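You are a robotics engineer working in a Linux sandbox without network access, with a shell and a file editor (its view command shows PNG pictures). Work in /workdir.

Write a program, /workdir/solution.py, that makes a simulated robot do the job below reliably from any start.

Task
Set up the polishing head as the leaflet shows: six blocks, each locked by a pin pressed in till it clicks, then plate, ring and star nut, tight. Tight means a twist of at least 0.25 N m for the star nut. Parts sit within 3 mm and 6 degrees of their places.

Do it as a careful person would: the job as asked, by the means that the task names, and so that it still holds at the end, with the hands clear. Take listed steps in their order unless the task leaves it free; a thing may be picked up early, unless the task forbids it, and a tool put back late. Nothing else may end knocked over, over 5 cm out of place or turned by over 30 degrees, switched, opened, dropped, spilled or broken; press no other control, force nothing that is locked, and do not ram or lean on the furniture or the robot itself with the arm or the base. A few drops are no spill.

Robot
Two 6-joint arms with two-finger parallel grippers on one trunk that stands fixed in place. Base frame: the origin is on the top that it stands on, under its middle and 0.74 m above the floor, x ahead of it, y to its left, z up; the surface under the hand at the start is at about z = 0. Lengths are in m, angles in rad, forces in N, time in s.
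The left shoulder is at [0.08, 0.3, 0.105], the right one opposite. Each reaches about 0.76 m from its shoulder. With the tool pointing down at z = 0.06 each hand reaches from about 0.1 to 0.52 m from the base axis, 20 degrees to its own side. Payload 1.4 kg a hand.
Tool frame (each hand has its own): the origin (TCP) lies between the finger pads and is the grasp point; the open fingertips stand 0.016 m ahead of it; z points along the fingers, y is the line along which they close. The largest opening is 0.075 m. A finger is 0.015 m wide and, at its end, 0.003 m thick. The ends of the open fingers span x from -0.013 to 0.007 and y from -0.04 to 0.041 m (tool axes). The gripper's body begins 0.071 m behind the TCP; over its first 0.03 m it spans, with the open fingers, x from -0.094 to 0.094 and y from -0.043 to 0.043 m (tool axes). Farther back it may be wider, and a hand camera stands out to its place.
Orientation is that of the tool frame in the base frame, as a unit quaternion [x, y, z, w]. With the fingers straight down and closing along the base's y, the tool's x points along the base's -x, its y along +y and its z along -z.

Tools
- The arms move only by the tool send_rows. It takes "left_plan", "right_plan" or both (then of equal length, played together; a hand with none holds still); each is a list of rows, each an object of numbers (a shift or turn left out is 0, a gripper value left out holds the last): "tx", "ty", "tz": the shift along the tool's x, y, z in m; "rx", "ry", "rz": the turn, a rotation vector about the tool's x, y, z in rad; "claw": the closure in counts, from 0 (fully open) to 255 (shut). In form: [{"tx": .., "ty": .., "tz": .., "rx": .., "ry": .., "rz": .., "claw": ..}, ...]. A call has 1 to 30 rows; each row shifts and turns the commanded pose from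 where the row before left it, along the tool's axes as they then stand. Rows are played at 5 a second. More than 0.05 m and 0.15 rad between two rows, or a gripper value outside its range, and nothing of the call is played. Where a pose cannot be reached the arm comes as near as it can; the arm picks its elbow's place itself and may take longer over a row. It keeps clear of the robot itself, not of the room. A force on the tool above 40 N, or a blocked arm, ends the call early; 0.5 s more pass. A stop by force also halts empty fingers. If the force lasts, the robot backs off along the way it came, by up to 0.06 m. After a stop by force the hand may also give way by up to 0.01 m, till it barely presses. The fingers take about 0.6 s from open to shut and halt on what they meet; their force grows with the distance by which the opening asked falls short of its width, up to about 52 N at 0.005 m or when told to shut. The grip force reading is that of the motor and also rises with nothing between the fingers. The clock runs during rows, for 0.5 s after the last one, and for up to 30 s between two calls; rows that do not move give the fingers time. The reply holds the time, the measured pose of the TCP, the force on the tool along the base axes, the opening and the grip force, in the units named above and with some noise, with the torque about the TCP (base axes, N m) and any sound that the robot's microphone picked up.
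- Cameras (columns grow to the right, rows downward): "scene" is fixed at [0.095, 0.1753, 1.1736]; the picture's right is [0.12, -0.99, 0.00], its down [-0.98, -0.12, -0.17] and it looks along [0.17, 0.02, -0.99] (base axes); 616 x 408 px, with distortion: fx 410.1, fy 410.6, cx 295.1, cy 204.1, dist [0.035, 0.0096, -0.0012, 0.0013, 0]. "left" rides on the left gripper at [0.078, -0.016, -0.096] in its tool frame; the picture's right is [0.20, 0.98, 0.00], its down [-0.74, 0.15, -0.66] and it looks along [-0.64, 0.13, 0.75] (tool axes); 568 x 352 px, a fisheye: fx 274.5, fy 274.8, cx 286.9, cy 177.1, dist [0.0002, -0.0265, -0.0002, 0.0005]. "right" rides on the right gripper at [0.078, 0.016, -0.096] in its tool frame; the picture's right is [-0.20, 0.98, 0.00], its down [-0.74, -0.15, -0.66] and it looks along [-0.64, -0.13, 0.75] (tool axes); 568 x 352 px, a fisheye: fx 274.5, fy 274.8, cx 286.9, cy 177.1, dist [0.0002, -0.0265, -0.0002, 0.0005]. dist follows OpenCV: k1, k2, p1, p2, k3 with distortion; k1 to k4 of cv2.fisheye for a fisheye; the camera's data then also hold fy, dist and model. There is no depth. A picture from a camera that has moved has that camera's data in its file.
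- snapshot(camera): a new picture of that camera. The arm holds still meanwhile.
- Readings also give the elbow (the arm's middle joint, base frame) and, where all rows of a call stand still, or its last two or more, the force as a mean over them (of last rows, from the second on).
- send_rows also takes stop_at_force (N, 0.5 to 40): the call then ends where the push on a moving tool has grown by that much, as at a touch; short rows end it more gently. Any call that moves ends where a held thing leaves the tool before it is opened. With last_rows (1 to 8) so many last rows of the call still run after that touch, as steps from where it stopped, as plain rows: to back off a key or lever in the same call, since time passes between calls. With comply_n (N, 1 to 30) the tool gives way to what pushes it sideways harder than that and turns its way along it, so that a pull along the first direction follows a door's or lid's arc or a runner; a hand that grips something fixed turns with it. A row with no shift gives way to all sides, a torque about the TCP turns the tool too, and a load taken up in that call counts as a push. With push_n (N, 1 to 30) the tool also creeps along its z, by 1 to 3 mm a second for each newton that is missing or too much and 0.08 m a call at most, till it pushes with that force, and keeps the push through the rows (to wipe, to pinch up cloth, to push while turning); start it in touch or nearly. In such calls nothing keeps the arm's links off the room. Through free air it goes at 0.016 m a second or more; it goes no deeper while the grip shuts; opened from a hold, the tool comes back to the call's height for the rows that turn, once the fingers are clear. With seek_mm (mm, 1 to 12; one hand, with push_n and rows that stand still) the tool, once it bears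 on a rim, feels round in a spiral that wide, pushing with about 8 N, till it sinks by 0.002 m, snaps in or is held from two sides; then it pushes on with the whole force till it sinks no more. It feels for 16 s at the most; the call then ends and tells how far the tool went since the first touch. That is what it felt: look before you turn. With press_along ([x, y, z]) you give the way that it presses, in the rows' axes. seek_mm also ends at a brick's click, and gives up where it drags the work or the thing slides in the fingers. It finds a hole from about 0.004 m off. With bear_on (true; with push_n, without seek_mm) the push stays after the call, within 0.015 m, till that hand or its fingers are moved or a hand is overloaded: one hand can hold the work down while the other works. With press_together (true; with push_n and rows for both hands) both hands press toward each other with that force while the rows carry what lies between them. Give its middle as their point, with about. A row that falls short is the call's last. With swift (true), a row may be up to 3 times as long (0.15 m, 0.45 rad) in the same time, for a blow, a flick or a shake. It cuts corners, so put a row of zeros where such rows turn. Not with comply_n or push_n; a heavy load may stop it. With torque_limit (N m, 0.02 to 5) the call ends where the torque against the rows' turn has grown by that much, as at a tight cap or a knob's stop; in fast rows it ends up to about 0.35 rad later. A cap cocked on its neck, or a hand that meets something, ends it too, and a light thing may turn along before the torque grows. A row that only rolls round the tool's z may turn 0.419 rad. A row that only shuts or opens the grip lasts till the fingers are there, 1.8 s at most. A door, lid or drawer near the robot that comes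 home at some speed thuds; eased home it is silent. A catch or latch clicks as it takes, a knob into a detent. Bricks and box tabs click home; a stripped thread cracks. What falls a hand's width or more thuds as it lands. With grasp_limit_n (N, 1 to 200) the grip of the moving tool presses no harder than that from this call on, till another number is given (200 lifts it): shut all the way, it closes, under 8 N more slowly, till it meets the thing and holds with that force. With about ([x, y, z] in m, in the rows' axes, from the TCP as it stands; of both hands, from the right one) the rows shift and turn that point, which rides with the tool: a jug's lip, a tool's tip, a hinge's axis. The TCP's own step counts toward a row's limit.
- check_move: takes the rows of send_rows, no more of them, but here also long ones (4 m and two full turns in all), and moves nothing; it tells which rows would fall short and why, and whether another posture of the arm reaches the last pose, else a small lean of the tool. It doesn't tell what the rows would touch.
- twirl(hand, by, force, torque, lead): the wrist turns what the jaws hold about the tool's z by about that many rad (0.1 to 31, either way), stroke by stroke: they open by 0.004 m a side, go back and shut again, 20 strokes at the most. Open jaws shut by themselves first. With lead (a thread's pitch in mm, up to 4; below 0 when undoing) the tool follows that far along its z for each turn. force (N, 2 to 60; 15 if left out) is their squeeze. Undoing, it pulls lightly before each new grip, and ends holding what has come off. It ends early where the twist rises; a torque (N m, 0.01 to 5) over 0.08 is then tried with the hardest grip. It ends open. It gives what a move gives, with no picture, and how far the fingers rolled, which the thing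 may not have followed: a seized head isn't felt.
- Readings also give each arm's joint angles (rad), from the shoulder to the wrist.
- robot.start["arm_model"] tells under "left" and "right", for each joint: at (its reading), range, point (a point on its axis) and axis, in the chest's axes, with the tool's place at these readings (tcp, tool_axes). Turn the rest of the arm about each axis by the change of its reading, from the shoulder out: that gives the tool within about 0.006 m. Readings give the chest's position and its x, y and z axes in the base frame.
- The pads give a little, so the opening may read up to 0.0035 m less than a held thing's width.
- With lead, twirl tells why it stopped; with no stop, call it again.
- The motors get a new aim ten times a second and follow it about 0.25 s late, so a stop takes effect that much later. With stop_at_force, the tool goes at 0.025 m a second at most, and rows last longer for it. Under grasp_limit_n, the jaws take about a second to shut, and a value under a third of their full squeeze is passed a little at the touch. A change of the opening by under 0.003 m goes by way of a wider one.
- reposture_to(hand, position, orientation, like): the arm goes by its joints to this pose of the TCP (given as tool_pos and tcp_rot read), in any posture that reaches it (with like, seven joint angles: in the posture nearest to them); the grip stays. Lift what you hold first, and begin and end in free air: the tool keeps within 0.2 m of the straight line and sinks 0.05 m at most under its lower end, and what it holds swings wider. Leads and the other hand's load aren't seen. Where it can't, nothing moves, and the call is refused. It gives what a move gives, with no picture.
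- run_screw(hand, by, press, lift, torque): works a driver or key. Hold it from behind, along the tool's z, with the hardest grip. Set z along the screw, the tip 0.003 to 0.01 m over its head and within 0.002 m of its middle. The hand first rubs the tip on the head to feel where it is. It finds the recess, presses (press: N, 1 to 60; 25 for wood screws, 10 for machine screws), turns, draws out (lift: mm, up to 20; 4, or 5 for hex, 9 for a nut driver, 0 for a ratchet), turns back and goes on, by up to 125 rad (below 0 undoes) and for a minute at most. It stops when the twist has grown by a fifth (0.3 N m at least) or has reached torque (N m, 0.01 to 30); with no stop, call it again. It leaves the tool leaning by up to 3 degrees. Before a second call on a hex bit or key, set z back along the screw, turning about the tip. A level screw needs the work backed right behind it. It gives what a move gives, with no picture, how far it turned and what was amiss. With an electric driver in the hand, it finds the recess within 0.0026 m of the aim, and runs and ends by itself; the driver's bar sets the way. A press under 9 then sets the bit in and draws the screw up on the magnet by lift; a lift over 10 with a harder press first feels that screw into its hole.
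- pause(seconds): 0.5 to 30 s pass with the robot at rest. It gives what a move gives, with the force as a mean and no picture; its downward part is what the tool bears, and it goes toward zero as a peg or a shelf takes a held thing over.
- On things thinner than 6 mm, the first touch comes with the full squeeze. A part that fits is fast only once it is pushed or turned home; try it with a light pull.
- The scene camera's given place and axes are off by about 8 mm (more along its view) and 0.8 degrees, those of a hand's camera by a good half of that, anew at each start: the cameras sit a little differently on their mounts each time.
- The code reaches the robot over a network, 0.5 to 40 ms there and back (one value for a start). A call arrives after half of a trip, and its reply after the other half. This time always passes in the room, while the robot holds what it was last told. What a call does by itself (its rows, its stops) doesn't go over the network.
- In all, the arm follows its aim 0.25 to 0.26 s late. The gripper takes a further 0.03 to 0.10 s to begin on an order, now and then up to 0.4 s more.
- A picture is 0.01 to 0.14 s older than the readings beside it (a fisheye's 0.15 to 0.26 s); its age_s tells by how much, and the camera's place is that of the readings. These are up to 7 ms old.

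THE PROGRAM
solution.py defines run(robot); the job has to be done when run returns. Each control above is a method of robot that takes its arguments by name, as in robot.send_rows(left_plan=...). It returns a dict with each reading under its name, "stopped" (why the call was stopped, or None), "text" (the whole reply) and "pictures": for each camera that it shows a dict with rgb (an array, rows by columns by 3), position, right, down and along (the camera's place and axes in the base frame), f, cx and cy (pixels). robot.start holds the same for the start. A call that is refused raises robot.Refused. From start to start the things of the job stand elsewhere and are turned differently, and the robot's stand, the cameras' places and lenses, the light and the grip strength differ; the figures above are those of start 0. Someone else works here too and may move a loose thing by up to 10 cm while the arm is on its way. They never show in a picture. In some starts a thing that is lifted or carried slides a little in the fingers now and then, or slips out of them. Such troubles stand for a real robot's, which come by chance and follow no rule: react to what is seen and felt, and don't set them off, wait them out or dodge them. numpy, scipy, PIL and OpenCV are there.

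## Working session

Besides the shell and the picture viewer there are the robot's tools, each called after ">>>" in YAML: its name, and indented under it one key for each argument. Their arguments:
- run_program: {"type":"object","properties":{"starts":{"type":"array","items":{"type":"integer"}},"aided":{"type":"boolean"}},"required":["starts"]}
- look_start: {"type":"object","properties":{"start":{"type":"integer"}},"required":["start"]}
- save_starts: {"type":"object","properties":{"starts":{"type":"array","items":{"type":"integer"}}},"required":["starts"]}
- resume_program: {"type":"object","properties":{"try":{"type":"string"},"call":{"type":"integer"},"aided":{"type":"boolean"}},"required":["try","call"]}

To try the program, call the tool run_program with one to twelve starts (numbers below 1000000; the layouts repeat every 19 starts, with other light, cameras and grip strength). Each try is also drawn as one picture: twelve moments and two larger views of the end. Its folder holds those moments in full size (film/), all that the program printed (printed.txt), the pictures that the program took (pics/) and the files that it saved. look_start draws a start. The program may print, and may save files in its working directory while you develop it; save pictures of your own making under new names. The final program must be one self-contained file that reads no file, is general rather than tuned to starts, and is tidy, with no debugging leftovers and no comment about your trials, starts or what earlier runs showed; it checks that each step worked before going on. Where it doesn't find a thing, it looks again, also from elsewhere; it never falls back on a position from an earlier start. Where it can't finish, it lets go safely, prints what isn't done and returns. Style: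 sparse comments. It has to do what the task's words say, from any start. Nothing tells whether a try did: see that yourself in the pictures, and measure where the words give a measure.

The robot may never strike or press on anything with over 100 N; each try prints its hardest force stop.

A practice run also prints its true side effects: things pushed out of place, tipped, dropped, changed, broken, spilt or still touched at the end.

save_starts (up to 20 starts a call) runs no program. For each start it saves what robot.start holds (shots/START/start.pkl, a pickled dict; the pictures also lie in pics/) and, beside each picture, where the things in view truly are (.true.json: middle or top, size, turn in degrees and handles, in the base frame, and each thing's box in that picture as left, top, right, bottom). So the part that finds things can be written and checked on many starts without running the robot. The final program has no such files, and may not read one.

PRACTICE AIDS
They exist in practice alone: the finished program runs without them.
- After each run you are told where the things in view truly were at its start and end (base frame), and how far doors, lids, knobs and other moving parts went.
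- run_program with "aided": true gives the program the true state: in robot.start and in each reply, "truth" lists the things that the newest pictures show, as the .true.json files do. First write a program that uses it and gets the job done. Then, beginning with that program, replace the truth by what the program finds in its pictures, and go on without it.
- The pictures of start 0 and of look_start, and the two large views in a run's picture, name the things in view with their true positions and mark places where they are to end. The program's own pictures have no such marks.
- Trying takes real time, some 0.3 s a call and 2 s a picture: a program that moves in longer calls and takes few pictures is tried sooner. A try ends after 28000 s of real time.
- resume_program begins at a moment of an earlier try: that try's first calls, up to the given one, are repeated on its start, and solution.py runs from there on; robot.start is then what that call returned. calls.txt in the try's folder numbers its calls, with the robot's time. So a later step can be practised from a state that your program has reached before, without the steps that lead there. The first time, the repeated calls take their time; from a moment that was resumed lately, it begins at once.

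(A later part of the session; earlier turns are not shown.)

>>> run_program:
  starts: [0,1,2,3,4,5,6,7,8,9,10,11]

```text
start 0: the program ran to its end; ended at 1964 s after 1175 calls; force stops 0; side effects: none; picture: runs/031_start0/film.png
truly, at the start (base frame, m): polishing head middle [0.336, 0.141, 0.04], turned -85.0 degrees; abrasive block middle [0.255, 0.341, 0.029], turned 178.0 degrees; abrasive block middle [0.133, 0.468, 0.029], turned 149.0 degrees; abrasive block middle [0.264, 0.606, 0.029], turned 96.0 degrees; abrasive block middle [0.408, 0.356, 0.029], turned 40.0 degrees; abrasive block middle [0.347, 0.472, 0.029], turned -40.0 degrees; abrasive block middle [0.462, 0.475, 0.029], turned 94.0 degrees; clamp plate middle [0.438, -0.139, 0.008], turned -13.0 degrees; water ring middle [0.468, -0.241, 0.006], turned -103.0 degrees; lock pin middle [0.179, -0.07, 0.021], turned -109.0 degrees; lock pin middle [0.161, -0.121, 0.021], turned -109.0 degrees; lock pin middle [0.292, -0.329, 0.017], turned -169.0 degrees; lock pin middle [0.23, -0.088, 0.021], turned -109.0 degrees; lock pin middle [0.212, -0.139, 0.021], turned -109.0 degrees; lock pin middle [0.315, -0.252, 0.017], turned 117.0 degrees; star nut middle [0.403, -0.335, 0.008], turned -25.0 degrees
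truly, at the end (base frame, m): polishing head middle [0.336, 0.141, 0.04], turned -85.0 degrees; abrasive block middle [0.263, 0.175, 0.061], turned 155.0 degrees; abrasive block middle [0.41, 0.106, 0.061], turned -26.0 degrees; abrasive block middle [0.329, 0.222, 0.061], turned 94.0 degrees; abrasive block middle [0.343, 0.06, 0.061], turned -85.0 degrees; abrasive block middle [0.269, 0.094, 0.061], turned -145.0 degrees; abrasive block middle [0.403, 0.188, 0.061], turned 35.0 degrees; clamp plate middle [0.438, -0.139, 0.008], turned -13.0 degrees; water ring middle [0.468, -0.241, 0.006], turned -103.0 degrees; lock pin middle [0.23, 0.066, 0.051], turned 166.0 degrees; lock pin middle [0.442, 0.215, 0.05], turned 11.0 degrees; lock pin middle [0.347, 0.011, 0.05], turned 141.0 degrees; lock pin middle [0.219, 0.196, 0.05], turned 58.0 degrees; lock pin middle [0.453, 0.086, 0.051], turned -62.0 degrees; lock pin middle [0.38, 0.304, 0.012], turned 110.0 degrees; star nut middle [0.403, -0.335, 0.008], turned -25.0 degrees
Trouble: the pin has been moved.
Trouble: the pin was not gripped as planned.
Trouble: the left arm was stopped.
Trouble: no pin is found that can be put in place.
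Trouble: no pin is found that can be put in place.
Trouble: no pin is found that can be put in place.
Trouble: no pin is found that can be put in place.
Trouble: no pin is found that can be put in place.
Trouble: no pin is found that can be put in place.
Trouble: no pin is found that can be put in place.
Not done: fitting the lock pins, fitting the clamp plate, fitting the water ring, fitting the star nut, tightening the star nut.
END calls 1175 sim 1964.3 real 3838 waiting 3383

start 1: the program ran to its end; ended at 360 s after 222 calls; force stops 0; side effects: none; picture: runs/031_start1/film.png
truly, at the start (base frame, m): polishing head middle [0.359, 0.152, 0.04], turned 97.0 degrees; abrasive block middle [0.167, 0.385, 0.029], turned -143.0 degrees; abrasive block middle [0.305, 0.418, 0.029], turned -103.0 degrees; abrasive block middle [0.095, 0.509, 0.029], turned -84.0 degrees; abrasive block middle [0.434, 0.362, 0.029], turned 2.0 degrees; abrasive block middle [0.437, 0.445, 0.029], turned 5.0 degrees; abrasive block middle [0.475, 0.589, 0.029], turned -172.0 degrees; clamp plate middle [0.483, -0.115, 0.008], turned -18.0 degrees; water ring middle [0.596, -0.106, 0.006], turned 69.0 degrees; lock pin middle [0.272, -0.058, 0.021], turned -83.0 degrees; lock pin middle [0.279, -0.112, 0.021], turned -83.0 degrees; lock pin middle [0.155, -0.12, 0.017], turned 143.0 degrees; lock pin middle [0.326, -0.052, 0.021], turned -83.0 degrees; lock pin middle [0.332, -0.106, 0.021], turned -83.0 degrees; lock pin middle [0.387, -0.253, 0.017], turned 106.0 degrees; star nut middle [0.435, -0.325, 0.008], turned 131.0 degrees
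truly, at the end (base frame, m): polishing head middle [0.359, 0.152, 0.04], turned 97.0 degrees; abrasive block middle [0.167, 0.385, 0.029], turned -143.0 degrees; abrasive block middle [0.294, 0.104, 0.061], turned -144.0 degrees; abrasive block middle [0.349, 0.233, 0.061], turned 96.0 degrees; abrasive block middle [0.368, 0.071, 0.061], turned -83.0 degrees; abrasive block middle [0.433, 0.12, 0.061], turned -23.0 degrees; abrasive block middle [0.284, 0.185, 0.061], turned 157.0 degrees; clamp plate middle [0.483, -0.115, 0.008], turned -18.0 degrees; water ring middle [0.596, -0.106, 0.006], turned 69.0 degrees; lock pin middle [0.272, -0.058, 0.021], turned -83.0 degrees; lock pin middle [0.279, -0.112, 0.021], turned -83.0 degrees; lock pin middle [0.155, -0.12, 0.017], turned 143.0 degrees; lock pin middle [0.326, -0.052, 0.021], turned -83.0 degrees; lock pin middle [0.332, -0.106, 0.021], turned -83.0 degrees; lock pin middle [0.387, -0.253, 0.017], turned 106.0 degrees; star nut middle [0.435, -0.325, 0.008], turned 131.0 degrees
Traceback (most recent call last):
  File "solution.py", line 1820, in run
    try: main(robot)
         ~~~~^^^^^^^
  File "solution.py", line 1825, in main
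    (restore(robot, RESUME[0]) if RESUME else Job(robot)).run()
    ~~~~~~~~~~~~~~~~~~~~~~~~~~~~~~~~~~~~~~~~~~~~~~~~~~~~~~~~~^^
  File "solution.py", line 1748, in run
    while left and self.persist(steps[left[0]]):
                   ~~~~~~~~~~~~^^^^^^^^^^^^^^^^
  File "solution.py", line 1729, in persist
    if step():
       ~~~~^^
  File "solution.py", line 1660, in place_next
    self.hands.take(move.arm, move.thing, move.grip)
    ~~~~~~~~~~~~~~~^^^^^^^^^^^^^^^^^^^^^^^^^^^^^^^^^
  File "solution.py", line 1371, in take
    self.tried = arm, stance.T
                      ^^^^^^^^
AttributeError: 'NoneType' object has no attribute 'T'

END calls 222 sim 359.8 real 759 waiting 654

start 2: the program ran to its end; ended at 2434 s after 1429 calls; force stops 0; side effects: none; picture: runs/031_start2/film.png
truly, at the start (base frame, m): polishing head middle [0.294, -0.006, 0.04], turned -93.0 degrees; abrasive block middle [0.219, 0.2, 0.029], turned -149.0 degrees; abrasive block middle [0.278, 0.308, 0.029], turned -24.0 degrees; abrasive block middle [0.174, 0.428, 0.029], turned 172.0 degrees; abrasive block middle [0.38, 0.204, 0.029], turned 155.0 degrees; abrasive block middle [0.418, 0.323, 0.029], turned 32.0 degrees; abrasive block middle [0.472, 0.441, 0.029], turned -31.0 degrees; clamp plate middle [0.437, -0.229, 0.008], turned -94.0 degrees; water ring middle [0.461, -0.373, 0.006], turned -133.0 degrees; lock pin middle [0.26, -0.255, 0.021], turned -77.0 degrees; lock pin middle [0.312, -0.243, 0.021], turned -77.0 degrees; lock pin middle [0.325, -0.295, 0.021], turned -77.0 degrees; lock pin middle [0.338, -0.348, 0.021], turned -77.0 degrees; star nut middle [0.299, -0.466, 0.008], turned 101.0 degrees; pin holder middle [0.299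, -0.302, 0.007], turned -77.0 degrees; leaflet middle [0.622, 0.05, 0.133], turned -94.0 degrees
truly, at the end (base frame, m): polishing head middle [0.294, -0.006, 0.04], turned -93.0 degrees; abrasive block middle [0.299, 0.075, 0.061], turned 87.0 degrees; abrasive block middle [0.29, -0.087, 0.061], turned -93.0 degrees; abrasive block middle [0.366, 0.031, 0.061], turned 27.0 degrees; abrasive block middle [0.226, 0.038, 0.061], turned 147.0 degrees; abrasive block middle [0.362, -0.05, 0.061], turned -33.0 degrees; clamp plate middle [0.437, -0.229, 0.008], turned -94.0 degrees; water ring middle [0.461, -0.373, 0.006], turned -133.0 degrees; lock pin middle [0.288, -0.135, 0.05], turned -159.0 degrees; lock pin middle [0.301, 0.124, 0.05], turned -128.0 degrees; lock pin middle [0.185, 0.065, 0.051], turned 57.0 degrees; lock pin middle [0.403, -0.076, 0.05], turned -111.0 degrees; star nut middle [0.299, -0.466, 0.008], turned 101.0 degrees; pin holder middle [0.299, -0.302, 0.007], turned -77.0 degrees
Trouble: no pin is found that can be put in place.
Trouble: no pin is found that can be put in place.
Trouble: no pin is found that can be put in place.
Trouble: no pin is found that can be put in place.
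Trouble: no pin is found that can be put in place.
Trouble: no pin is found that can be put in place.
Trouble: no pin is found that can be put in place.
Trouble: no pin is found that can be put in place.
Trouble: no pin is found that can be put in place.
Trouble: no pin is found that can be put in place.
Not done: fitting the lock pins, fitting the clamp plate, fitting the water ring, fitting the star nut, tightening the star nut.
END calls 1429 sim 2433.7 real 4725 waiting 4283

start 3: the program ran to its end; ended at 1790 s after 1115 calls; force stops 0; side effects: none; picture: runs/031_start3/film.png
truly, at the start (base frame, m): polishing head middle [0.34, 0.15, 0.04], turned -90.0 degrees; abrasive block middle [0.164, 0.389, 0.029], turned -59.0 degrees; abrasive block middle [0.263, 0.486, 0.029], turned 68.0 degrees; abrasive block middle [0.243, 0.63, 0.029], turned -43.0 degrees; abrasive block middle [0.458, 0.351, 0.029], turned 18.0 degrees; abrasive block middle [0.341, 0.342, 0.029], turned 2.0 degrees; abrasive block middle [0.44, 0.484, 0.029], turned 117.0 degrees; clamp plate middle [0.434, -0.071, 0.008], turned 96.0 degrees; water ring middle [0.417, -0.184, 0.006], turned -22.0 degrees; lock pin middle [0.089, -0.007, 0.017], turned -39.0 degrees; lock pin middle [0.261, -0.095, 0.021], turned -87.0 degrees; lock pin middle [0.182, -0.03, 0.017], turned -107.0 degrees; lock pin middle [0.312, -0.038, 0.021], turned -87.0 degrees; lock pin middle [0.315, -0.092, 0.021], turned -87.0 degrees; lock pin middle [0.318, -0.146, 0.021], turned -87.0 degrees; star nut middle [0.394, -0.275, 0.008], turned -109.0 degrees
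truly, at the end (base frame, m): polishing head middle [0.34, 0.15, 0.04], turned -90.0 degrees; abrasive block middle [0.27, 0.109, 0.061], turned -150.0 degrees; abrasive block middle [0.41, 0.191, 0.061], turned 30.0 degrees; abrasive block middle [0.269, 0.191, 0.061], turned 150.0 degrees; abrasive block middle [0.339, 0.069, 0.061], turned -90.0 degrees; abrasive block middle [0.41, 0.109, 0.061], turned -31.0 degrees; abrasive block middle [0.34, 0.231, 0.061], turned 90.0 degrees; clamp plate middle [0.339, 0.15, 0.05], turned 91.0 degrees; water ring middle [0.339, 0.15, 0.063], turned 9.0 degrees; lock pin middle [0.228, 0.215, 0.05], turned -164.0 degrees; lock pin middle [0.34, 0.28, 0.05], turned 65.0 degrees; lock pin middle [0.228, 0.085, 0.05], turned -176.0 degrees; lock pin middle [0.452, 0.085, 0.05], turned -45.0 degrees; lock pin middle [0.34, 0.02, 0.05], turned -117.0 degrees; star nut middle [0.34, 0.15, 0.077], turned -101.0 degrees; pin holder middle [0.288, -0.092, 0.007], turned -87.0 degrees
Trouble: the block has been moved.
Trouble: the pin does not go in.
Trouble: the pin does not go in.
Trouble: the pin does not go in.
Done: the polishing head is set up.
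END calls 1115 sim 1790.1 real 4560 waiting 4092

start 4: the program ran to its end; ended at 1566 s after 1032 calls; force stops 0; side effects: none; picture: runs/031_start4/film.png
truly, at the start (base frame, m): polishing head middle [0.389, 0.146, 0.04], turned -93.0 degrees; abrasive block middle [0.275, 0.343, 0.029], turned 179.0 degrees; abrasive block middle [0.272, 0.444, 0.029], turned -30.0 degrees; abrasive block middle [0.143, 0.45, 0.029], turned 24.0 degrees; abrasive block middle [0.455, 0.368, 0.029], turned -8.0 degrees; abrasive block middle [0.518, 0.461, 0.029], turned -148.0 degrees; abrasive block middle [0.413, 0.509, 0.029], turned -56.0 degrees; clamp plate middle [0.454, -0.081, 0.008], turned -102.0 degrees; water ring middle [0.482, -0.254, 0.006], turned 37.0 degrees; lock pin middle [0.292, -0.094, 0.021], turned -95.0 degrees; lock pin middle [0.287, -0.148, 0.021], turned -95.0 degrees; lock pin middle [0.07, -0.073, 0.017], turned -145.0 degrees; lock pin middle [0.346, -0.099, 0.021], turned -95.0 degrees; lock pin middle [0.341, -0.152, 0.021], turned -95.0 degrees; lock pin middle [0.337, -0.206, 0.021], turned -95.0 degrees; star nut middle [0.331, -0.307, 0.008], turned -160.0 degrees
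truly, at the end (base frame, m): polishing head middle [0.389, 0.146, 0.04], turned -93.0 degrees; abrasive block middle [0.393, 0.227, 0.061], turned 87.0 degrees; abrasive block middle [0.461, 0.182, 0.061], turned 27.0 degrees; abrasive block middle [0.383, 0.065, 0.061], turned -93.0 degrees; abrasive block middle [0.456, 0.101, 0.061], turned -33.0 degrees; abrasive block middle [0.321, 0.19, 0.061], turned 146.0 degrees; abrasive block middle [0.316, 0.11, 0.061], turned -153.0 degrees; clamp plate middle [0.454, -0.081, 0.008], turned -102.0 degrees; water ring middle [0.482, -0.254, 0.006], turned 37.0 degrees; lock pin middle [0.273, 0.088, 0.05], turned -175.0 degrees; lock pin middle [0.396, 0.276, 0.051], turned 53.0 degrees; lock pin middle [0.166, 0.08, 0.017], turned -168.0 degrees; lock pin middle [0.28, 0.217, 0.05], turned -81.0 degrees; lock pin middle [0.381, 0.017, 0.05], turned -20.0 degrees; star nut middle [0.331, -0.307, 0.008], turned -160.0 degrees; pin holder middle [0.315, -0.151, 0.007], turned -95.0 degrees
Trouble: the pin does not go in.
Trouble: the pin cannot be fitted as it is held.
Trouble: the pin does not go in.
Trouble: the pin does not go in.
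Trouble: the pin does not go in.
Trouble: no pin is found that can be put in place.
Trouble: no clear way for the right arm.
Trouble: the pin does not go in.
Trouble: the pin cannot be fitted as it is held.
Trouble: no pin is found that can be put in place.
Not done: fitting the lock pins, fitting the clamp plate, fitting the water ring, fitting the star nut, tightening the star nut.
END calls 1032 sim 1566.2 real 3577 waiting 3117

start 5: the program ran to its end; ended at 1495 s after 899 calls; force stops 0; side effects: none; picture: runs/031_start5/film.png
truly, at the start (base frame, m): polishing head middle [0.356, 0.135, 0.04], turned -86.0 degrees; abrasive block middle [0.297, 0.344, 0.029], turned -172.0 degrees; abrasive block middle [0.133, 0.443, 0.029], turned 48.0 degrees; abrasive block middle [0.274, 0.456, 0.029], turned 34.0 degrees; abrasive block middle [0.474, 0.361, 0.029], turned -110.0 degrees; abrasive block middle [0.476, 0.465, 0.029], turned 23.0 degrees; abrasive block middle [0.499, 0.606, 0.029], turned -163.0 degrees; clamp plate middle [0.422, -0.125, 0.008], turned 89.0 degrees; water ring middle [0.504, -0.248, 0.006], turned -5.0 degrees; lock pin middle [0.279, -0.057, 0.021], turned -95.0 degrees; lock pin middle [0.274, -0.11, 0.021], turned -95.0 degrees; lock pin middle [0.115, -0.167, 0.017], turned -130.0 degrees; lock pin middle [0.333, -0.062, 0.021], turned -95.0 degrees; lock pin middle [0.328, -0.116, 0.021], turned -95.0 degrees; lock pin middle [0.323, -0.169, 0.021], turned -95.0 degrees; star nut middle [0.423, -0.297, 0.008], turned 142.0 degrees
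truly, at the end (base frame, m): polishing head middle [0.356, 0.135, 0.04], turned -86.0 degrees; abrasive block middle [0.351, 0.217, 0.061], turned 94.0 degrees; abrasive block middle [0.289, 0.09, 0.061], turned -146.0 degrees; abrasive block middle [0.423, 0.181, 0.061], turned 34.0 degrees; abrasive block middle [0.361, 0.054, 0.061], turned -86.0 degrees; abrasive block middle [0.429, 0.099, 0.061], turned -26.0 degrees; abrasive block middle [0.283, 0.171, 0.061], turned 154.0 degrees; clamp plate middle [0.355, 0.135, 0.05], turned 134.0 degrees; water ring middle [0.356, 0.135, 0.063], turned 53.0 degrees; lock pin middle [0.24, 0.193, 0.05], turned 130.0 degrees; lock pin middle [0.365, 0.006, 0.051], turned 135.0 degrees; lock pin middle [0.248, 0.063, 0.051], turned -168.0 degrees; star nut middle [0.356, 0.135, 0.077], turned -165.0 degrees; pin holder middle [0.301, -0.113, 0.007], turned -96.0 degrees; leaflet middle [0.653, 0.259, 0.133], turned -91.0 degrees
Trouble: the pin does not go in.
Trouble: the left arm was stopped.
Trouble: the nut was not gripped as planned.
Trouble: the nut has been moved.
Done: the polishing head is set up.
END calls 899 sim 1494.8 real 3871 waiting 3485

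start 6: the program ran to its end; ended at 1211 s after 676 calls; force stops 0; side effects: none; picture: runs/031_start6/film.png
truly, at the start (base frame, m): polishing head middle [0.295, 0.094, 0.04], turned -98.0 degrees; abrasive block middle [0.27, 0.317, 0.029], turned 9.0 degrees; abrasive block middle [0.309, 0.397, 0.029], turned -16.0 degrees; abrasive block middle [0.33, 0.525, 0.029], turned -9.0 degrees; abrasive block middle [0.394, 0.322, 0.029], turned 0.0 degrees; abrasive block middle [0.488, 0.339, 0.029], turned 173.0 degrees; abrasive block middle [0.505, 0.425, 0.029], turned -89.0 degrees; clamp plate middle [0.481, -0.167, 0.008], turned 87.0 degrees; water ring middle [0.351, -0.299, 0.006], turned 63.0 degrees; lock pin middle [0.263, -0.111, 0.021], turned -90.0 degrees; lock pin middle [0.263, -0.165, 0.021], turned -90.0 degrees; lock pin middle [0.497, -0.011, 0.017], turned -57.0 degrees; lock pin middle [0.317, -0.165, 0.021], turned -90.0 degrees; lock pin middle [0.383, -0.234, 0.017], turned -149.0 degrees; star nut middle [0.549, -0.3, 0.008], turned -13.0 degrees; pin holder middle [0.29, -0.165, 0.007], turned -90.0 degrees
truly, at the end (base frame, m): polishing head middle [0.295, 0.094, 0.04], turned -98.0 degrees; abrasive block middle [0.307, 0.175, 0.061], turned 81.0 degrees; abrasive block middle [0.371, 0.125, 0.061], turned 21.0 degrees; abrasive block middle [0.283, 0.014, 0.061], turned -98.0 degrees; abrasive block middle [0.359, 0.044, 0.061], turned -39.0 degrees; abrasive block middle [0.232, 0.145, 0.061], turned 141.0 degrees; abrasive block middle [0.22, 0.065, 0.061], turned -159.0 degrees; clamp plate middle [0.481, -0.167, 0.008], turned 87.0 degrees; water ring middle [0.351, -0.299, 0.006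], turned 63.0 degrees; lock pin middle [0.314, 0.223, 0.05], turned 51.0 degrees; lock pin middle [0.166, -0.287, 0.017], turned 148.0 degrees; lock pin middle [0.175, 0.047, 0.05], turned -130.0 degrees; lock pin middle [0.277, -0.034, 0.05], turned -128.0 degrees; lock pin middle [0.397, 0.014, 0.05], turned -92.0 degrees; star nut middle [0.549, -0.3, 0.008], turned -13.0 degrees; pin holder middle [0.291, -0.165, 0.007], turned -90.0 degrees
Trouble: the block has been moved.
Trouble: the left arm cannot go that way.
Trouble: the left arm cannot go that way.
Trouble: the left arm was stopped.
Trouble: the left arm cannot go that way.
Trouble: the left arm was stopped.
Trouble: the left arm cannot go that way.
Trouble: the pin does not go in.
Trouble: the left arm was stopped.
Trouble: no pin is found that can be put in place.
Trouble: the left arm cannot go that way.
Not done: fitting the lock pins, fitting the clamp plate, fitting the water ring, fitting the star nut, tightening the star nut.
END calls 676 sim 1211.5 real 2679 waiting 2147

start 7: the program ran to its end; ended at 1287 s after 814 calls; force stops 0; side effects: none; picture: runs/031_start7/film.png
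truly, at the start (base frame, m): polishing head middle [0.34, 0.082, 0.04], turned -89.0 degrees; abrasive block middle [0.337, 0.31, 0.029], turned -56.0 degrees; abrasive block middle [0.193, 0.341, 0.029], turned -19.0 degrees; abrasive block middle [0.19, 0.473, 0.029], turned 64.0 degrees; abrasive block middle [0.446, 0.281, 0.029], turned 88.0 degrees; abrasive block middle [0.5, 0.401, 0.029], turned -20.0 degrees; abrasive block middle [0.432, 0.584, 0.029], turned -5.0 degrees; clamp plate middle [0.477, -0.134, 0.008], turned -86.0 degrees; water ring middle [0.453, -0.237, 0.006], turned 159.0 degrees; lock pin middle [0.105, -0.056, 0.017], turned -28.0 degrees; lock pin middle [0.093, -0.109, 0.017], turned 152.0 degrees; lock pin middle [0.201, -0.293, 0.017], turned -83.0 degrees; lock pin middle [0.304, -0.123, 0.021], turned -86.0 degrees; lock pin middle [0.308, -0.176, 0.021], turned -86.0 degrees; lock pin middle [0.312, -0.23, 0.021], turned -86.0 degrees; star nut middle [0.373, -0.232, 0.008], turned 91.0 degrees
truly, at the end (base frame, m): polishing head middle [0.34, 0.082, 0.04], turned -89.0 degrees; abrasive block middle [0.341, 0.0, 0.061], turned -90.0 degrees; abrasive block middle [0.27, 0.122, 0.061], turned 151.0 degrees; abrasive block middle [0.34, 0.163, 0.061], turned 90.0 degrees; abrasive block middle [0.41, 0.124, 0.061], turned 31.0 degrees; abrasive block middle [0.411, 0.042, 0.061], turned -29.0 degrees; abrasive block middle [0.27, 0.041, 0.061], turned -150.0 degrees; clamp plate middle [0.34, 0.081, 0.05], turned -53.0 degrees; water ring middle [0.34, 0.081, 0.063], turned -158.0 degrees; lock pin middle [0.339, 0.212, 0.05], turned 136.0 degrees; lock pin middle [0.453, 0.019, 0.05], turned -139.0 degrees; lock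 pin middle [0.342, -0.048, 0.05], turned -124.0 degrees; lock pin middle [0.452, 0.148, 0.05], turned 7.0 degrees; lock pin middle [0.228, 0.146, 0.05], turned -54.0 degrees; lock pin middle [0.229, 0.016, 0.051], turned -74.0 degrees; star nut middle [0.34, 0.082, 0.077], turned 35.0 degrees
Done: the polishing head is set up.
END calls 814 sim 1287.1 real 3198 waiting 2871

start 8: the program ran to its end; ended at 1358 s after 829 calls; force stops 0; side effects: none; picture: runs/031_start8/film.png
truly, at the start (base frame, m): polishing head middle [0.34, 0.1, 0.04], turned -90.0 degrees; abrasive block middle [0.231, 0.294, 0.029], turned 167.0 degrees; abrasive block middle [0.159, 0.395, 0.029], turned 13.0 degrees; abrasive block middle [0.309, 0.52, 0.029], turned 23.0 degrees; abrasive block middle [0.401, 0.338, 0.029], turned 10.0 degrees; abrasive block middle [0.574, 0.386, 0.029], turned 133.0 degrees; abrasive block middle [0.432, 0.522, 0.029], turned 49.0 degrees; clamp plate middle [0.433, -0.144, 0.008], turned 167.0 degrees; water ring middle [0.504, -0.26, 0.006], turned -36.0 degrees; lock pin middle [0.147, -0.044, 0.017], turned -176.0 degrees; lock pin middle [0.182, -0.171, 0.017], turned -45.0 degrees; lock pin middle [0.211, -0.317, 0.017], turned 29.0 degrees; lock pin middle [0.319, -0.097, 0.021], turned -90.0 degrees; lock pin middle [0.319, -0.151, 0.021], turned -90.0 degrees; lock pin middle [0.362, -0.313, 0.017], turned 71.0 degrees; star nut middle [0.254, -0.384, 0.008], turned 46.0 degrees
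truly, at the end (base frame, m): polishing head middle [0.34, 0.1, 0.04], turned -90.0 degrees; abrasive block middle [0.34, 0.181, 0.061], turned 90.0 degrees; abrasive block middle [0.269, 0.059, 0.061], turned -150.0 degrees; abrasive block middle [0.41, 0.141, 0.061], turned 30.0 degrees; abrasive block middle [0.41, 0.059, 0.061], turned -31.0 degrees; abrasive block middle [0.27, 0.141, 0.061], turned 149.0 degrees; abrasive block middle [0.34, 0.019, 0.061], turned -90.0 degrees; clamp plate middle [0.339, 0.1, 0.05], turned -147.0 degrees; water ring middle [0.34, 0.1, 0.063], turned 16.0 degrees; lock pin middle [0.452, 0.035, 0.05], turned -3.0 degrees; lock pin middle [0.228, 0.165, 0.05], turned -120.0 degrees; lock pin middle [0.228, 0.035, 0.05], turned -170.0 degrees; lock pin middle [0.34, -0.03, 0.05], turned 6.0 degrees; star nut middle [0.34, 0.1, 0.077], turned 93.0 degrees; pin holder middle [0.292, -0.151, 0.007], turned -90.0 degrees
Trouble: the left arm was stopped.
Done: the polishing head is set up.
END calls 829 sim 1358.5 real 3419 waiting 3074

start 9: the program ran to its end; ended at 1404 s after 836 calls; force stops 0; side effects: none; picture: runs/031_start9/film.png
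truly, at the start (base frame, m): polishing head middle [0.305, 0.106, 0.04], turned -92.0 degrees; abrasive block middle [0.271, 0.305, 0.029], turned 3.0 degrees; abrasive block middle [0.256, 0.439, 0.029], turned -34.0 degrees; abrasive block middle [0.118, 0.452, 0.029], turned -170.0 degrees; abrasive block middle [0.466, 0.318, 0.029], turned -26.0 degrees; abrasive block middle [0.4, 0.4, 0.029], turned 5.0 degrees; abrasive block middle [0.44, 0.477, 0.029], turned 165.0 degrees; clamp plate middle [0.481, -0.145, 0.008], turned 179.0 degrees; water ring middle [0.554, -0.254, 0.006], turned 35.0 degrees; lock pin middle [0.215, -0.122, 0.021], turned -120.0 degrees; lock pin middle [0.188, -0.169, 0.021], turned -120.0 degrees; lock pin middle [0.161, -0.216, 0.021], turned -120.0 degrees; lock pin middle [0.333, -0.126, 0.017], turned -33.0 degrees; lock pin middle [0.374, -0.196, 0.017], turned 65.0 degrees; lock pin middle [0.208, -0.243, 0.021], turned -120.0 degrees; star nut middle [0.464, -0.281, 0.008], turned -126.0 degrees
truly, at the end (base frame, m): polishing head middle [0.305, 0.106, 0.04], turned -92.0 degrees; abrasive block middle [0.374, 0.062, 0.061], turned -32.0 degrees; abrasive block middle [0.233, 0.069, 0.061], turned -153.0 degrees; abrasive block middle [0.308, 0.187, 0.061], turned 88.0 degrees; abrasive block middle [0.377, 0.143, 0.061], turned 28.0 degrees; abrasive block middle [0.302, 0.025, 0.061], turned -93.0 degrees; abrasive block middle [0.237, 0.15, 0.061], turned 147.0 degrees; clamp plate middle [0.305, 0.106, 0.05], turned -142.0 degrees; water ring middle [0.305, 0.106, 0.063], turned 85.0 degrees; lock pin middle [0.311, 0.236, 0.05], turned 38.0 degrees; lock pin middle [0.42, 0.166, 0.05], turned -8.0 degrees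; lock pin middle [0.191, 0.046, 0.05], turned 51.0 degrees; lock pin middle [0.196, 0.175, 0.05], turned 5.0 degrees; lock pin middle [0.3, -0.024, 0.05], turned 171.0 degrees; star nut middle [0.305, 0.106, 0.077], turned -125.0 degrees; pin holder middle [0.211, -0.183, 0.007], turned -120.0 degrees
Trouble: the pin cannot be fitted as it is held.
Done: the polishing head is set up.
END calls 836 sim 1403.8 real 3666 waiting 3319

start 10: the program ran to its end; ended at 1606 s after 994 calls; force stops 0; side effects: none; picture: runs/031_start10/film.png
truly, at the start (base frame, m): polishing head middle [0.335, -0.025, 0.04], turned -90.0 degrees; abrasive block middle [0.261, 0.187, 0.029], turned -89.0 degrees; abrasive block middle [0.212, 0.33, 0.029], turned 166.0 degrees; abrasive block middle [0.355, 0.425, 0.029], turned -118.0 degrees; abrasive block middle [0.373, 0.177, 0.029], turned -8.0 degrees; abrasive block middle [0.399, 0.326, 0.029], turned 1.0 degrees; abrasive block middle [0.544, 0.373, 0.029], turned 132.0 degrees; clamp plate middle [0.418, -0.249, 0.008], turned -94.0 degrees; water ring middle [0.417, -0.401, 0.006], turned 49.0 degrees; lock pin middle [0.263, -0.211, 0.021], turned -90.0 degrees; lock pin middle [0.137, -0.141, 0.017], turned 109.0 degrees; lock pin middle [0.263, -0.319, 0.021], turned -90.0 degrees; lock pin middle [0.317, -0.211, 0.021], turned -90.0 degrees; lock pin middle [0.317, -0.265, 0.021], turned -90.0 degrees; lock pin middle [0.317, -0.319, 0.021], turned -90.0 degrees; star nut middle [0.311, -0.45, 0.008], turned 120.0 degrees
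truly, at the end (base frame, m): polishing head middle [0.335, -0.025, 0.04], turned -90.0 degrees; abrasive block middle [0.265, -0.065, 0.061], turned -150.0 degrees; abrasive block middle [0.405, 0.016, 0.061], turned 30.0 degrees; abrasive block middle [0.265, 0.016, 0.061], turned 150.0 degrees; abrasive block middle [0.335, -0.106, 0.061], turned -90.0 degrees; abrasive block middle [0.405, -0.066, 0.061], turned -30.0 degrees; abrasive block middle [0.335, 0.057, 0.061], turned 90.0 degrees; clamp plate middle [0.334, -0.024, 0.05], turned -63.0 degrees; water ring middle [0.335, -0.025, 0.063], turned 104.0 degrees; lock pin middle [0.447, 0.04, 0.05], turned -106.0 degrees; lock pin middle [0.335, 0.105, 0.05], turned -53.0 degrees; lock pin middle [0.335, -0.154, 0.05], turned -169.0 degrees; lock pin middle [0.447, -0.089, 0.05], turned -144.0 degrees; lock pin middle [0.223, 0.04, 0.05], turned 59.0 degrees; lock pin middle [0.223, -0.09, 0.05], turned -60.0 degrees; star nut middle [0.335, -0.025, 0.077], turned 95.0 degrees
Trouble: the pin does not go in.
Trouble: the pin does not go in.
Done: the polishing head is set up.
END calls 994 sim 1606.4 real 4065 waiting 3681

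start 11: the program ran to its end; ended at 1761 s after 1086 calls; force stops 0; side effects: none; picture: runs/031_start11/film.png
truly, at the start (base frame, m): polishing head middle [0.384, 0.039, 0.04], turned -89.0 degrees; abrasive block middle [0.242, 0.253, 0.029], turned 32.0 degrees; abrasive block middle [0.231, 0.38, 0.029], turned 38.0 degrees; abrasive block middle [0.347, 0.357, 0.029], turned -84.0 degrees; abrasive block middle [0.381, 0.243, 0.029], turned -25.0 degrees; abrasive block middle [0.567, 0.353, 0.029], turned 65.0 degrees; abrasive block middle [0.473, 0.449, 0.029], turned 78.0 degrees; clamp plate middle [0.495, -0.222, 0.008], turned 94.0 degrees; water ring middle [0.474, -0.347, 0.006], turned -116.0 degrees; lock pin middle [0.205, -0.157, 0.021], turned -80.0 degrees; lock pin middle [0.214, -0.21, 0.021], turned -80.0 degrees; lock pin middle [0.245, -0.323, 0.017], turned -91.0 degrees; lock pin middle [0.391, -0.16, 0.017], turned 163.0 degrees; lock pin middle [0.267, -0.201, 0.021], turned -80.0 degrees; lock pin middle [0.379, -0.241, 0.017], turned 4.0 degrees; star nut middle [0.393, -0.481, 0.008], turned 28.0 degrees
truly, at the end (base frame, m): polishing head middle [0.384, 0.039, 0.04], turned -89.0 degrees; abrasive block middle [0.385, -0.043, 0.061], turned -88.0 degrees; abrasive block middle [0.314, -0.003, 0.061], turned -149.0 degrees; abrasive block middle [0.313, 0.078, 0.061], turned 151.0 degrees; abrasive block middle [0.455, -0.001, 0.061], turned -29.0 degrees; abrasive block middle [0.382, 0.12, 0.061], turned 91.0 degrees; abrasive block middle [0.453, 0.081, 0.061], turned 31.0 degrees; clamp plate middle [0.383, 0.038, 0.05], turned 123.0 degrees; water ring middle [0.383, 0.039, 0.063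], turned -62.0 degrees; lock pin middle [0.381, 0.168, 0.05], turned 69.0 degrees; lock pin middle [0.387, -0.091, 0.05], turned -156.0 degrees; lock pin middle [0.273, -0.028, 0.05], turned 170.0 degrees; lock pin middle [0.498, -0.024, 0.05], turned -15.0 degrees; lock pin middle [0.27, 0.101, 0.05], turned 152.0 degrees; star nut middle [0.384, 0.039, 0.077], turned 17.0 degrees; pin holder middle [0.24, -0.204, 0.007], turned -80.0 degrees
Trouble: the pin does not go in.
Trouble: the pin does not go in.
Trouble: the pin does not go in.
Done: the polishing head is set up.
END calls 1086 sim 1760.8 real 4511 waiting 4083
```

```bash
cd /workdir/runs; cat > ../dev/ctx.sh <<'E'
#!/bin/bash
# ctx.sh run start pattern before after
grep -v '\] look' /workdir/runs/$1_start$2/notes.txt | grep -B${4:-8} -A${5:-2} -m${6:-1} -- "$3" | cut -c1-${W:-210}
E
chmod +x ../dev/ctx.sh; ../dev/ctx.sh 031 0 "pin was not gripped" 14 22; echo; ../dev/ctx.sh 031 0 "left arm was stopped" 22 10
```

```text
  [364] send_rows: heard: snap
     pressed 10 549.5 [-1.3 -0.2 -9.2 -0.3  0.2 -0.1]
   seated pin [ 0.5 -1.1  0.2 -2.5  2.1 71.6] (True, 16)
CHECKPOINT 370  t=553.5
MOVE pin 370 553.5 [ 0.32 -0.26  0.  ] left 2 tilt 40 0.0178
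A pin is no longer where it was.
   found pin [ 0.32 -0.26  0.  ] 0 1.0 34
Trouble: the pin has been moved.
CHECKPOINT 373  t=568.0
MOVE pin 373 568.0 [ 0.32 -0.26  0.  ] left 2 tilt 40 0.0178
A pin is no longer where it was.
   found pin [ 0.3  -0.34 -0.  ] 0 1.0 27
   grip miss [ 0.7 -1.2  3.9 -0.5 -0.1  0.2] gap 12.0
   width 0.0253
Trouble: the pin was not gripped as planned.
CHECKPOINT 390  t=602.2
MOVE pin 390 602.2 [ 0.32 -0.26  0.  ] left 2 tilt 40 0.0178
   grip miss [-0.6  1.4 -1.2  0.6  0.3  0.1] gap 12.0
   width 0.0167
     hover 647.0 [ 7.2 -6.7 14.2 -0.7  0.5 -0.1]
     seen 650.1 [-1.9 -1.2  6.5  0.1 12.   0.2]
     settled 652.1 [-2.7  0.   6.1  0.2 12.   0.3]
  [420] send_rows: left hand out of reach, approached as far as the arm can: row 2 (row 2: the arm would meet the robot's body; short by 0.004 m and 0.017 rad)
Trouble: the left arm was stopped.
CHECKPOINT 421  t=653.8
MOVE pin 431 669.9 [ 0.23 -0.09  0.  ] left 2 tilt 12 0.0178
   grip miss [-0.5 -0.3 -0.1 -0.5  0.7  0.2] gap 12.0
   width 0.0167
A pin is no longer where it was.
     hover 715.3 [ 5.3 -7.  14.4 -0.4  0.1 -0.1]
     seen 718.4 [-3.5 -1.6  5.6  0.  13.4 -0.1]
     settled 720.4 [-2.9 -0.4  4.4  0.2 13.1  0. ]
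     down 721.7 [ 0.4 -0.2 -2.  -0.2 12.1 -0.2]
     slid 722.9 [ 1.  -0.1 -2.3 -0.3 13.1 -0.1]
     upright 725.6 [ 1.4 -0.1 -3.4 -0.  -0.2 -0.1]
     seen 725.6 [ 0.7 -0.2 -3.5 -0.2 -0.4 -0. ]
     lowered 727.8 [ 0.7 -0.3 -5.5 -0.1  0.   0.1]

     pressed 10 549.5 [-1.3 -0.2 -9.2 -0.3  0.2 -0.1]
   seated pin [ 0.5 -1.1  0.2 -2.5  2.1 71.6] (True, 16)
CHECKPOINT 370  t=553.5
MOVE pin 370 553.5 [ 0.32 -0.26  0.  ] left 2 tilt 40 0.0178
A pin is no longer where it was.
   found pin [ 0.32 -0.26  0.  ] 0 1.0 34
Trouble: the pin has been moved.
CHECKPOINT 373  t=568.0
MOVE pin 373 568.0 [ 0.32 -0.26  0.  ] left 2 tilt 40 0.0178
A pin is no longer where it was.
   found pin [ 0.3  -0.34 -0.  ] 0 1.0 27
   grip miss [ 0.7 -1.2  3.9 -0.5 -0.1  0.2] gap 12.0
   width 0.0253
Trouble: the pin was not gripped as planned.
CHECKPOINT 390  t=602.2
MOVE pin 390 602.2 [ 0.32 -0.26  0.  ] left 2 tilt 40 0.0178
   grip miss [-0.6  1.4 -1.2  0.6  0.3  0.1] gap 12.0
   width 0.0167
     hover 647.0 [ 7.2 -6.7 14.2 -0.7  0.5 -0.1]
     seen 650.1 [-1.9 -1.2  6.5  0.1 12.   0.2]
     settled 652.1 [-2.7  0.   6.1  0.2 12.   0.3]
  [420] send_rows: left hand out of reach, approached as far as the arm can: row 2 (row 2: the arm would meet the robot's body; short by 0.004 m and 0.017 rad)
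Trouble: the left arm was stopped.
CHECKPOINT 421  t=653.8
MOVE pin 431 669.9 [ 0.23 -0.09  0.  ] left 2 tilt 12 0.0178
   grip miss [-0.5 -0.3 -0.1 -0.5  0.7  0.2] gap 12.0
   width 0.0167
A pin is no longer where it was.
     hover 715.3 [ 5.3 -7.  14.4 -0.4  0.1 -0.1]
     seen 718.4 [-3.5 -1.6  5.6  0.  13.4 -0.1]
     settled 720.4 [-2.9 -0.4  4.4  0.2 13.1  0. ]
     down 721.7 [ 0.4 -0.2 -2.  -0.2 12.1 -0.2]
     slid 722.9 [ 1.  -0.1 -2.3 -0.3 13.1 -0.1]
```

```bash
cd /workdir/runs; for s in 0 1 2 3 4 5 6 7 8 9 10 11; do echo "== $s"; grep -E "send_rows:|reposture_to:|REFUSED" 031_start$s/notes.txt | sed -E 's/^ *\[[0-9]+\] //; s/[-0-9.]+/#/g' | cut -c1-170 | sort | uniq -c | sort -rn | head -8; done 2>/dev/null | grep -v "heard: snap$" | head -90
```

```text
== 0
      1 send_rows: left hand out of reach, approached as far as the arm can: row # (row #: the arm would meet the robot's body; short by # m and # rad)
== 1
== 2
== 3
      2 send_rows: stopped in row # (left hand): the torque grew by the amount asked; the commanded pose is now the measured one
== 4
== 5
      2 send_rows: stopped in row # (left hand): the torque grew by the amount asked; the commanded pose is now the measured one
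      1 send_rows: left hand out of reach, approached as far as the arm can: row # (row #: the arm would meet the robot's body; short by # m and # rad)
== 6
      2 send_rows: left hand out of reach, approached as far as the arm can: row # (row #: the arm would meet the other arm; short by # m and # rad)
      1 send_rows: left hand out of reach, approached as far as the arm can: row # (row #: the arm would meet the robot's body; short by # m and # rad)
      1 REFUSED reposture_to it found no way there; nothing moved
== 7
      3 send_rows: stopped in row # (left hand): the torque grew by the amount asked; the commanded pose is now the measured one
== 8
      3 send_rows: stopped in row # (left hand): the torque grew by the amount asked; the commanded pose is now the measured one
      1 send_rows: left hand out of reach, approached as far as the arm can: row # (row #: the arm would meet the robot's body; short by # m and # rad)
== 9
      3 send_rows: stopped in row # (left hand): the torque grew by the amount asked; the commanded pose is now the measured one
== 10
      3 send_rows: stopped in row # (right hand): the torque grew by the amount asked; the commanded pose is now the measured one
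== 11
      5 send_rows: stopped in row # (left hand): the torque grew by the amount asked; the commanded pose is now the measured one
```

```bash
cd /workdir/runs; grep -v '\] look' 031_start0/notes.txt | awk '/CHECKPOINT 431|MOVE pin 431/{f=1} f' | cut -c1-150 | head -90
```

```text
MOVE pin 431 669.9 [ 0.23 -0.09  0.  ] left 2 tilt 12 0.0178
   grip miss [-0.5 -0.3 -0.1 -0.5  0.7  0.2] gap 12.0
   width 0.0167
A pin is no longer where it was.
     hover 715.3 [ 5.3 -7.  14.4 -0.4  0.1 -0.1]
     seen 718.4 [-3.5 -1.6  5.6  0.  13.4 -0.1]
     settled 720.4 [-2.9 -0.4  4.4  0.2 13.1  0. ]
     down 721.7 [ 0.4 -0.2 -2.  -0.2 12.1 -0.2]
     slid 722.9 [ 1.  -0.1 -2.3 -0.3 13.1 -0.1]
     upright 725.6 [ 1.4 -0.1 -3.4 -0.  -0.2 -0.1]
     seen 725.6 [ 0.7 -0.2 -3.5 -0.2 -0.4 -0. ]
     lowered 727.8 [ 0.7 -0.3 -5.5 -0.1  0.   0.1]
  [463] send_rows: heard: snap
     pressed 10 731.2 [ -0.1  -0.7 -10.1   0.1   0.1   0.4]
   seated pin [ 0.3  0.1 -1.1 -0.2  1.2 12.6] (True, 39)
CHECKPOINT 469  t=735.2
   found pin [ 0.18 -0.07  0.  ] 0 1.0 17
MOVE pin 472 741.5 [ 0.16 -0.12  0.01] left 0 tilt 8 0.0178
   grip miss [-0.8 -0.1  1.7 -0.3 -0.2 -0. ] gap 8.1
   width 0.0165
A pin is no longer where it was.
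     hover 786.5 [ 7.9  0.1 14.   0.2 -0.2 -0. ]
     seen 789.5 [-3.  -2.1  7.1 -0.2 12.9 -0.3]
     settled 792.7 [-3.5  0.6  4.2  0.8 13.2 -0.3]
     down 794.0 [-2.9 -0.2 -1.6  0.3 12.8  0.1]
     slid 795.3 [ 2.1  0.7 -3.1  0.3 13.2  0.1]
     upright 798.1 [ 1.   0.3 -4.9  0.2 -0.3 -0.1]
     seen 798.1 [ 1.9  0.  -4.3 -0.  -0.3  0.2]
     lowered 800.1 [ 1.8  0.  -6.  -0.1 -0.2  0.3]
     pressed 10 803.3 [ 1.8  0.1 -7.4 -0.5 -0.6  0.2]
  [510] send_rows: heard: snap
     pressed 18 806.2 [  2.2   0.1 -10.7  -2.1  -1.6  -0. ]
   seated pin [ 2.   0.4 -1.9 -1.4 -0.7 84. ] (True, 20)
CHECKPOINT 516  t=810.4
A nut is no longer where it was.
A pin is no longer where it was.
A pin is no longer where it was.
   found pin [ 0.29 -0.33 -0.  ] 0 0.97 28
   found pin [ 0.18 -0.07  0.  ] 0 1.0 16
   found nut [ 0.4  -0.34 -0.  ] -25 0.9 36
A plate is no longer where it was.
A nut is no longer where it was.
   found nut [ 0.4  -0.34 -0.  ] 35 0.82 42
A ring is no longer where it was.
   found plate [ 0.44 -0.15 -0.  ] 0 0.99 67
MOVE pin 580 937.4 [ 0.29 -0.33  0.  ] right 4 tilt 12 0.0178
   grip miss [-0.6 -0.3  0.7  0.2  0.2 -0.1] gap 12.0
   width 0.0166
A plate is no longer where it was.
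     hover 970.4 [ 7.  -3.9 13.7  0.3 -0.3  0.4]
     seen 973.4 [-1.5  0.3  7.2  0.3 12.6  0.4]
     settled 976.7 [-2.4 -0.6  2.8 -0.3 12.8  0.4]
     down 977.8 [-3.  -1.8  0.1 -0.4 13.  -0.1]
     slid 979.2 [ 0.4 -0.2 -1.7 -0.  13.   0.2]
     upright 981.9 [-0.5  0.6 -2.5  0.2 -0.  -0.2]
     seen 981.9 [ 0.9 -0.1 -3.1  0.  -0.1 -0.2]
     lowered 984.1 [ 0.9 -0.2 -4.5  0.  -0.2 -0.2]
     pressed 10 987.4 [ 0.1 -0.5 -6.   0.1  0.3  0.1]
  [612] send_rows: heard: snap
     pressed 18 990.3 [-0.5 -0.5 -9.7  0.9  2.3 -0.6]
   seated pin [ 0.3 -0.1 -0.7  0.6  2.4 35.3] (True, 33)
CHECKPOINT 618  t=994.5
A pin is no longer where it was.
   found pin [ 0.18 -0.07  0.  ] 0 1.0 17
   found plate [ 0.44 -0.14  0.  ] 0 1.0 51
A pin is no longer where it was.
   found pin [ 0.18 -0.07  0.  ] 0 1.0 29
   found ring [ 0.47 -0.25 -0.  ] 0 0.89 17
A ring is no longer where it was.
MOVE pin 690 1137.2 [ 0.18 -0.07  0.  ] left 3 tilt 0 0.0178
   grip miss [ 0.6  0.  -0.8 -0.  -0.1  0.1] gap 8.6
   width 0.0168
   found ring [ 0.47 -0.25 -0.  ] 0 0.96 27
     hover 1174.7 [ 6.8 -2.3 13.9  0.1  0.2  0.3]
     seen 1177.9 [-3.7  0.2  6.5 -0.8 11.9  0.3]
     settled 1180.0 [-2.8 -0.1  4.3 -1.1 12.2  0. ]
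     down 1181.3 [-1.2 -1.5 -0.7 -0.3 12.7  0. ]
     slid 1182.4 [ 2.1  0.6 -1.6  0.1 13.1  0.2]
     upright 1185.2 [ 2.3  0.4 -2.7  0.2 -0.2  0. ]
     seen 1185.2 [ 1.6  0.  -3.   0.2  0.1 -0. ]
     lowered 1187.4 [ 1.5 -0.  -5.   0.2  0.2 -0.2]
  [723] send_rows: heard: snap
     pressed 10 1191.0 [ 1.8  0.7 -8.9  0.5 -0.1 -0.2]
   seated pin [ 0.9  0.6 -0.   1.3  0.7 59.7] (True, 28)
CHECKPOINT 729  t=1195.0
A ring is no longer where it was.
Trouble: no pin is found that can be put in place.
CHECKPOINT 789  t=1296.5
   found ring [ 0.47 -0.25 -0.  ] 0 0.78 31
A ring is no longer where it was.
```

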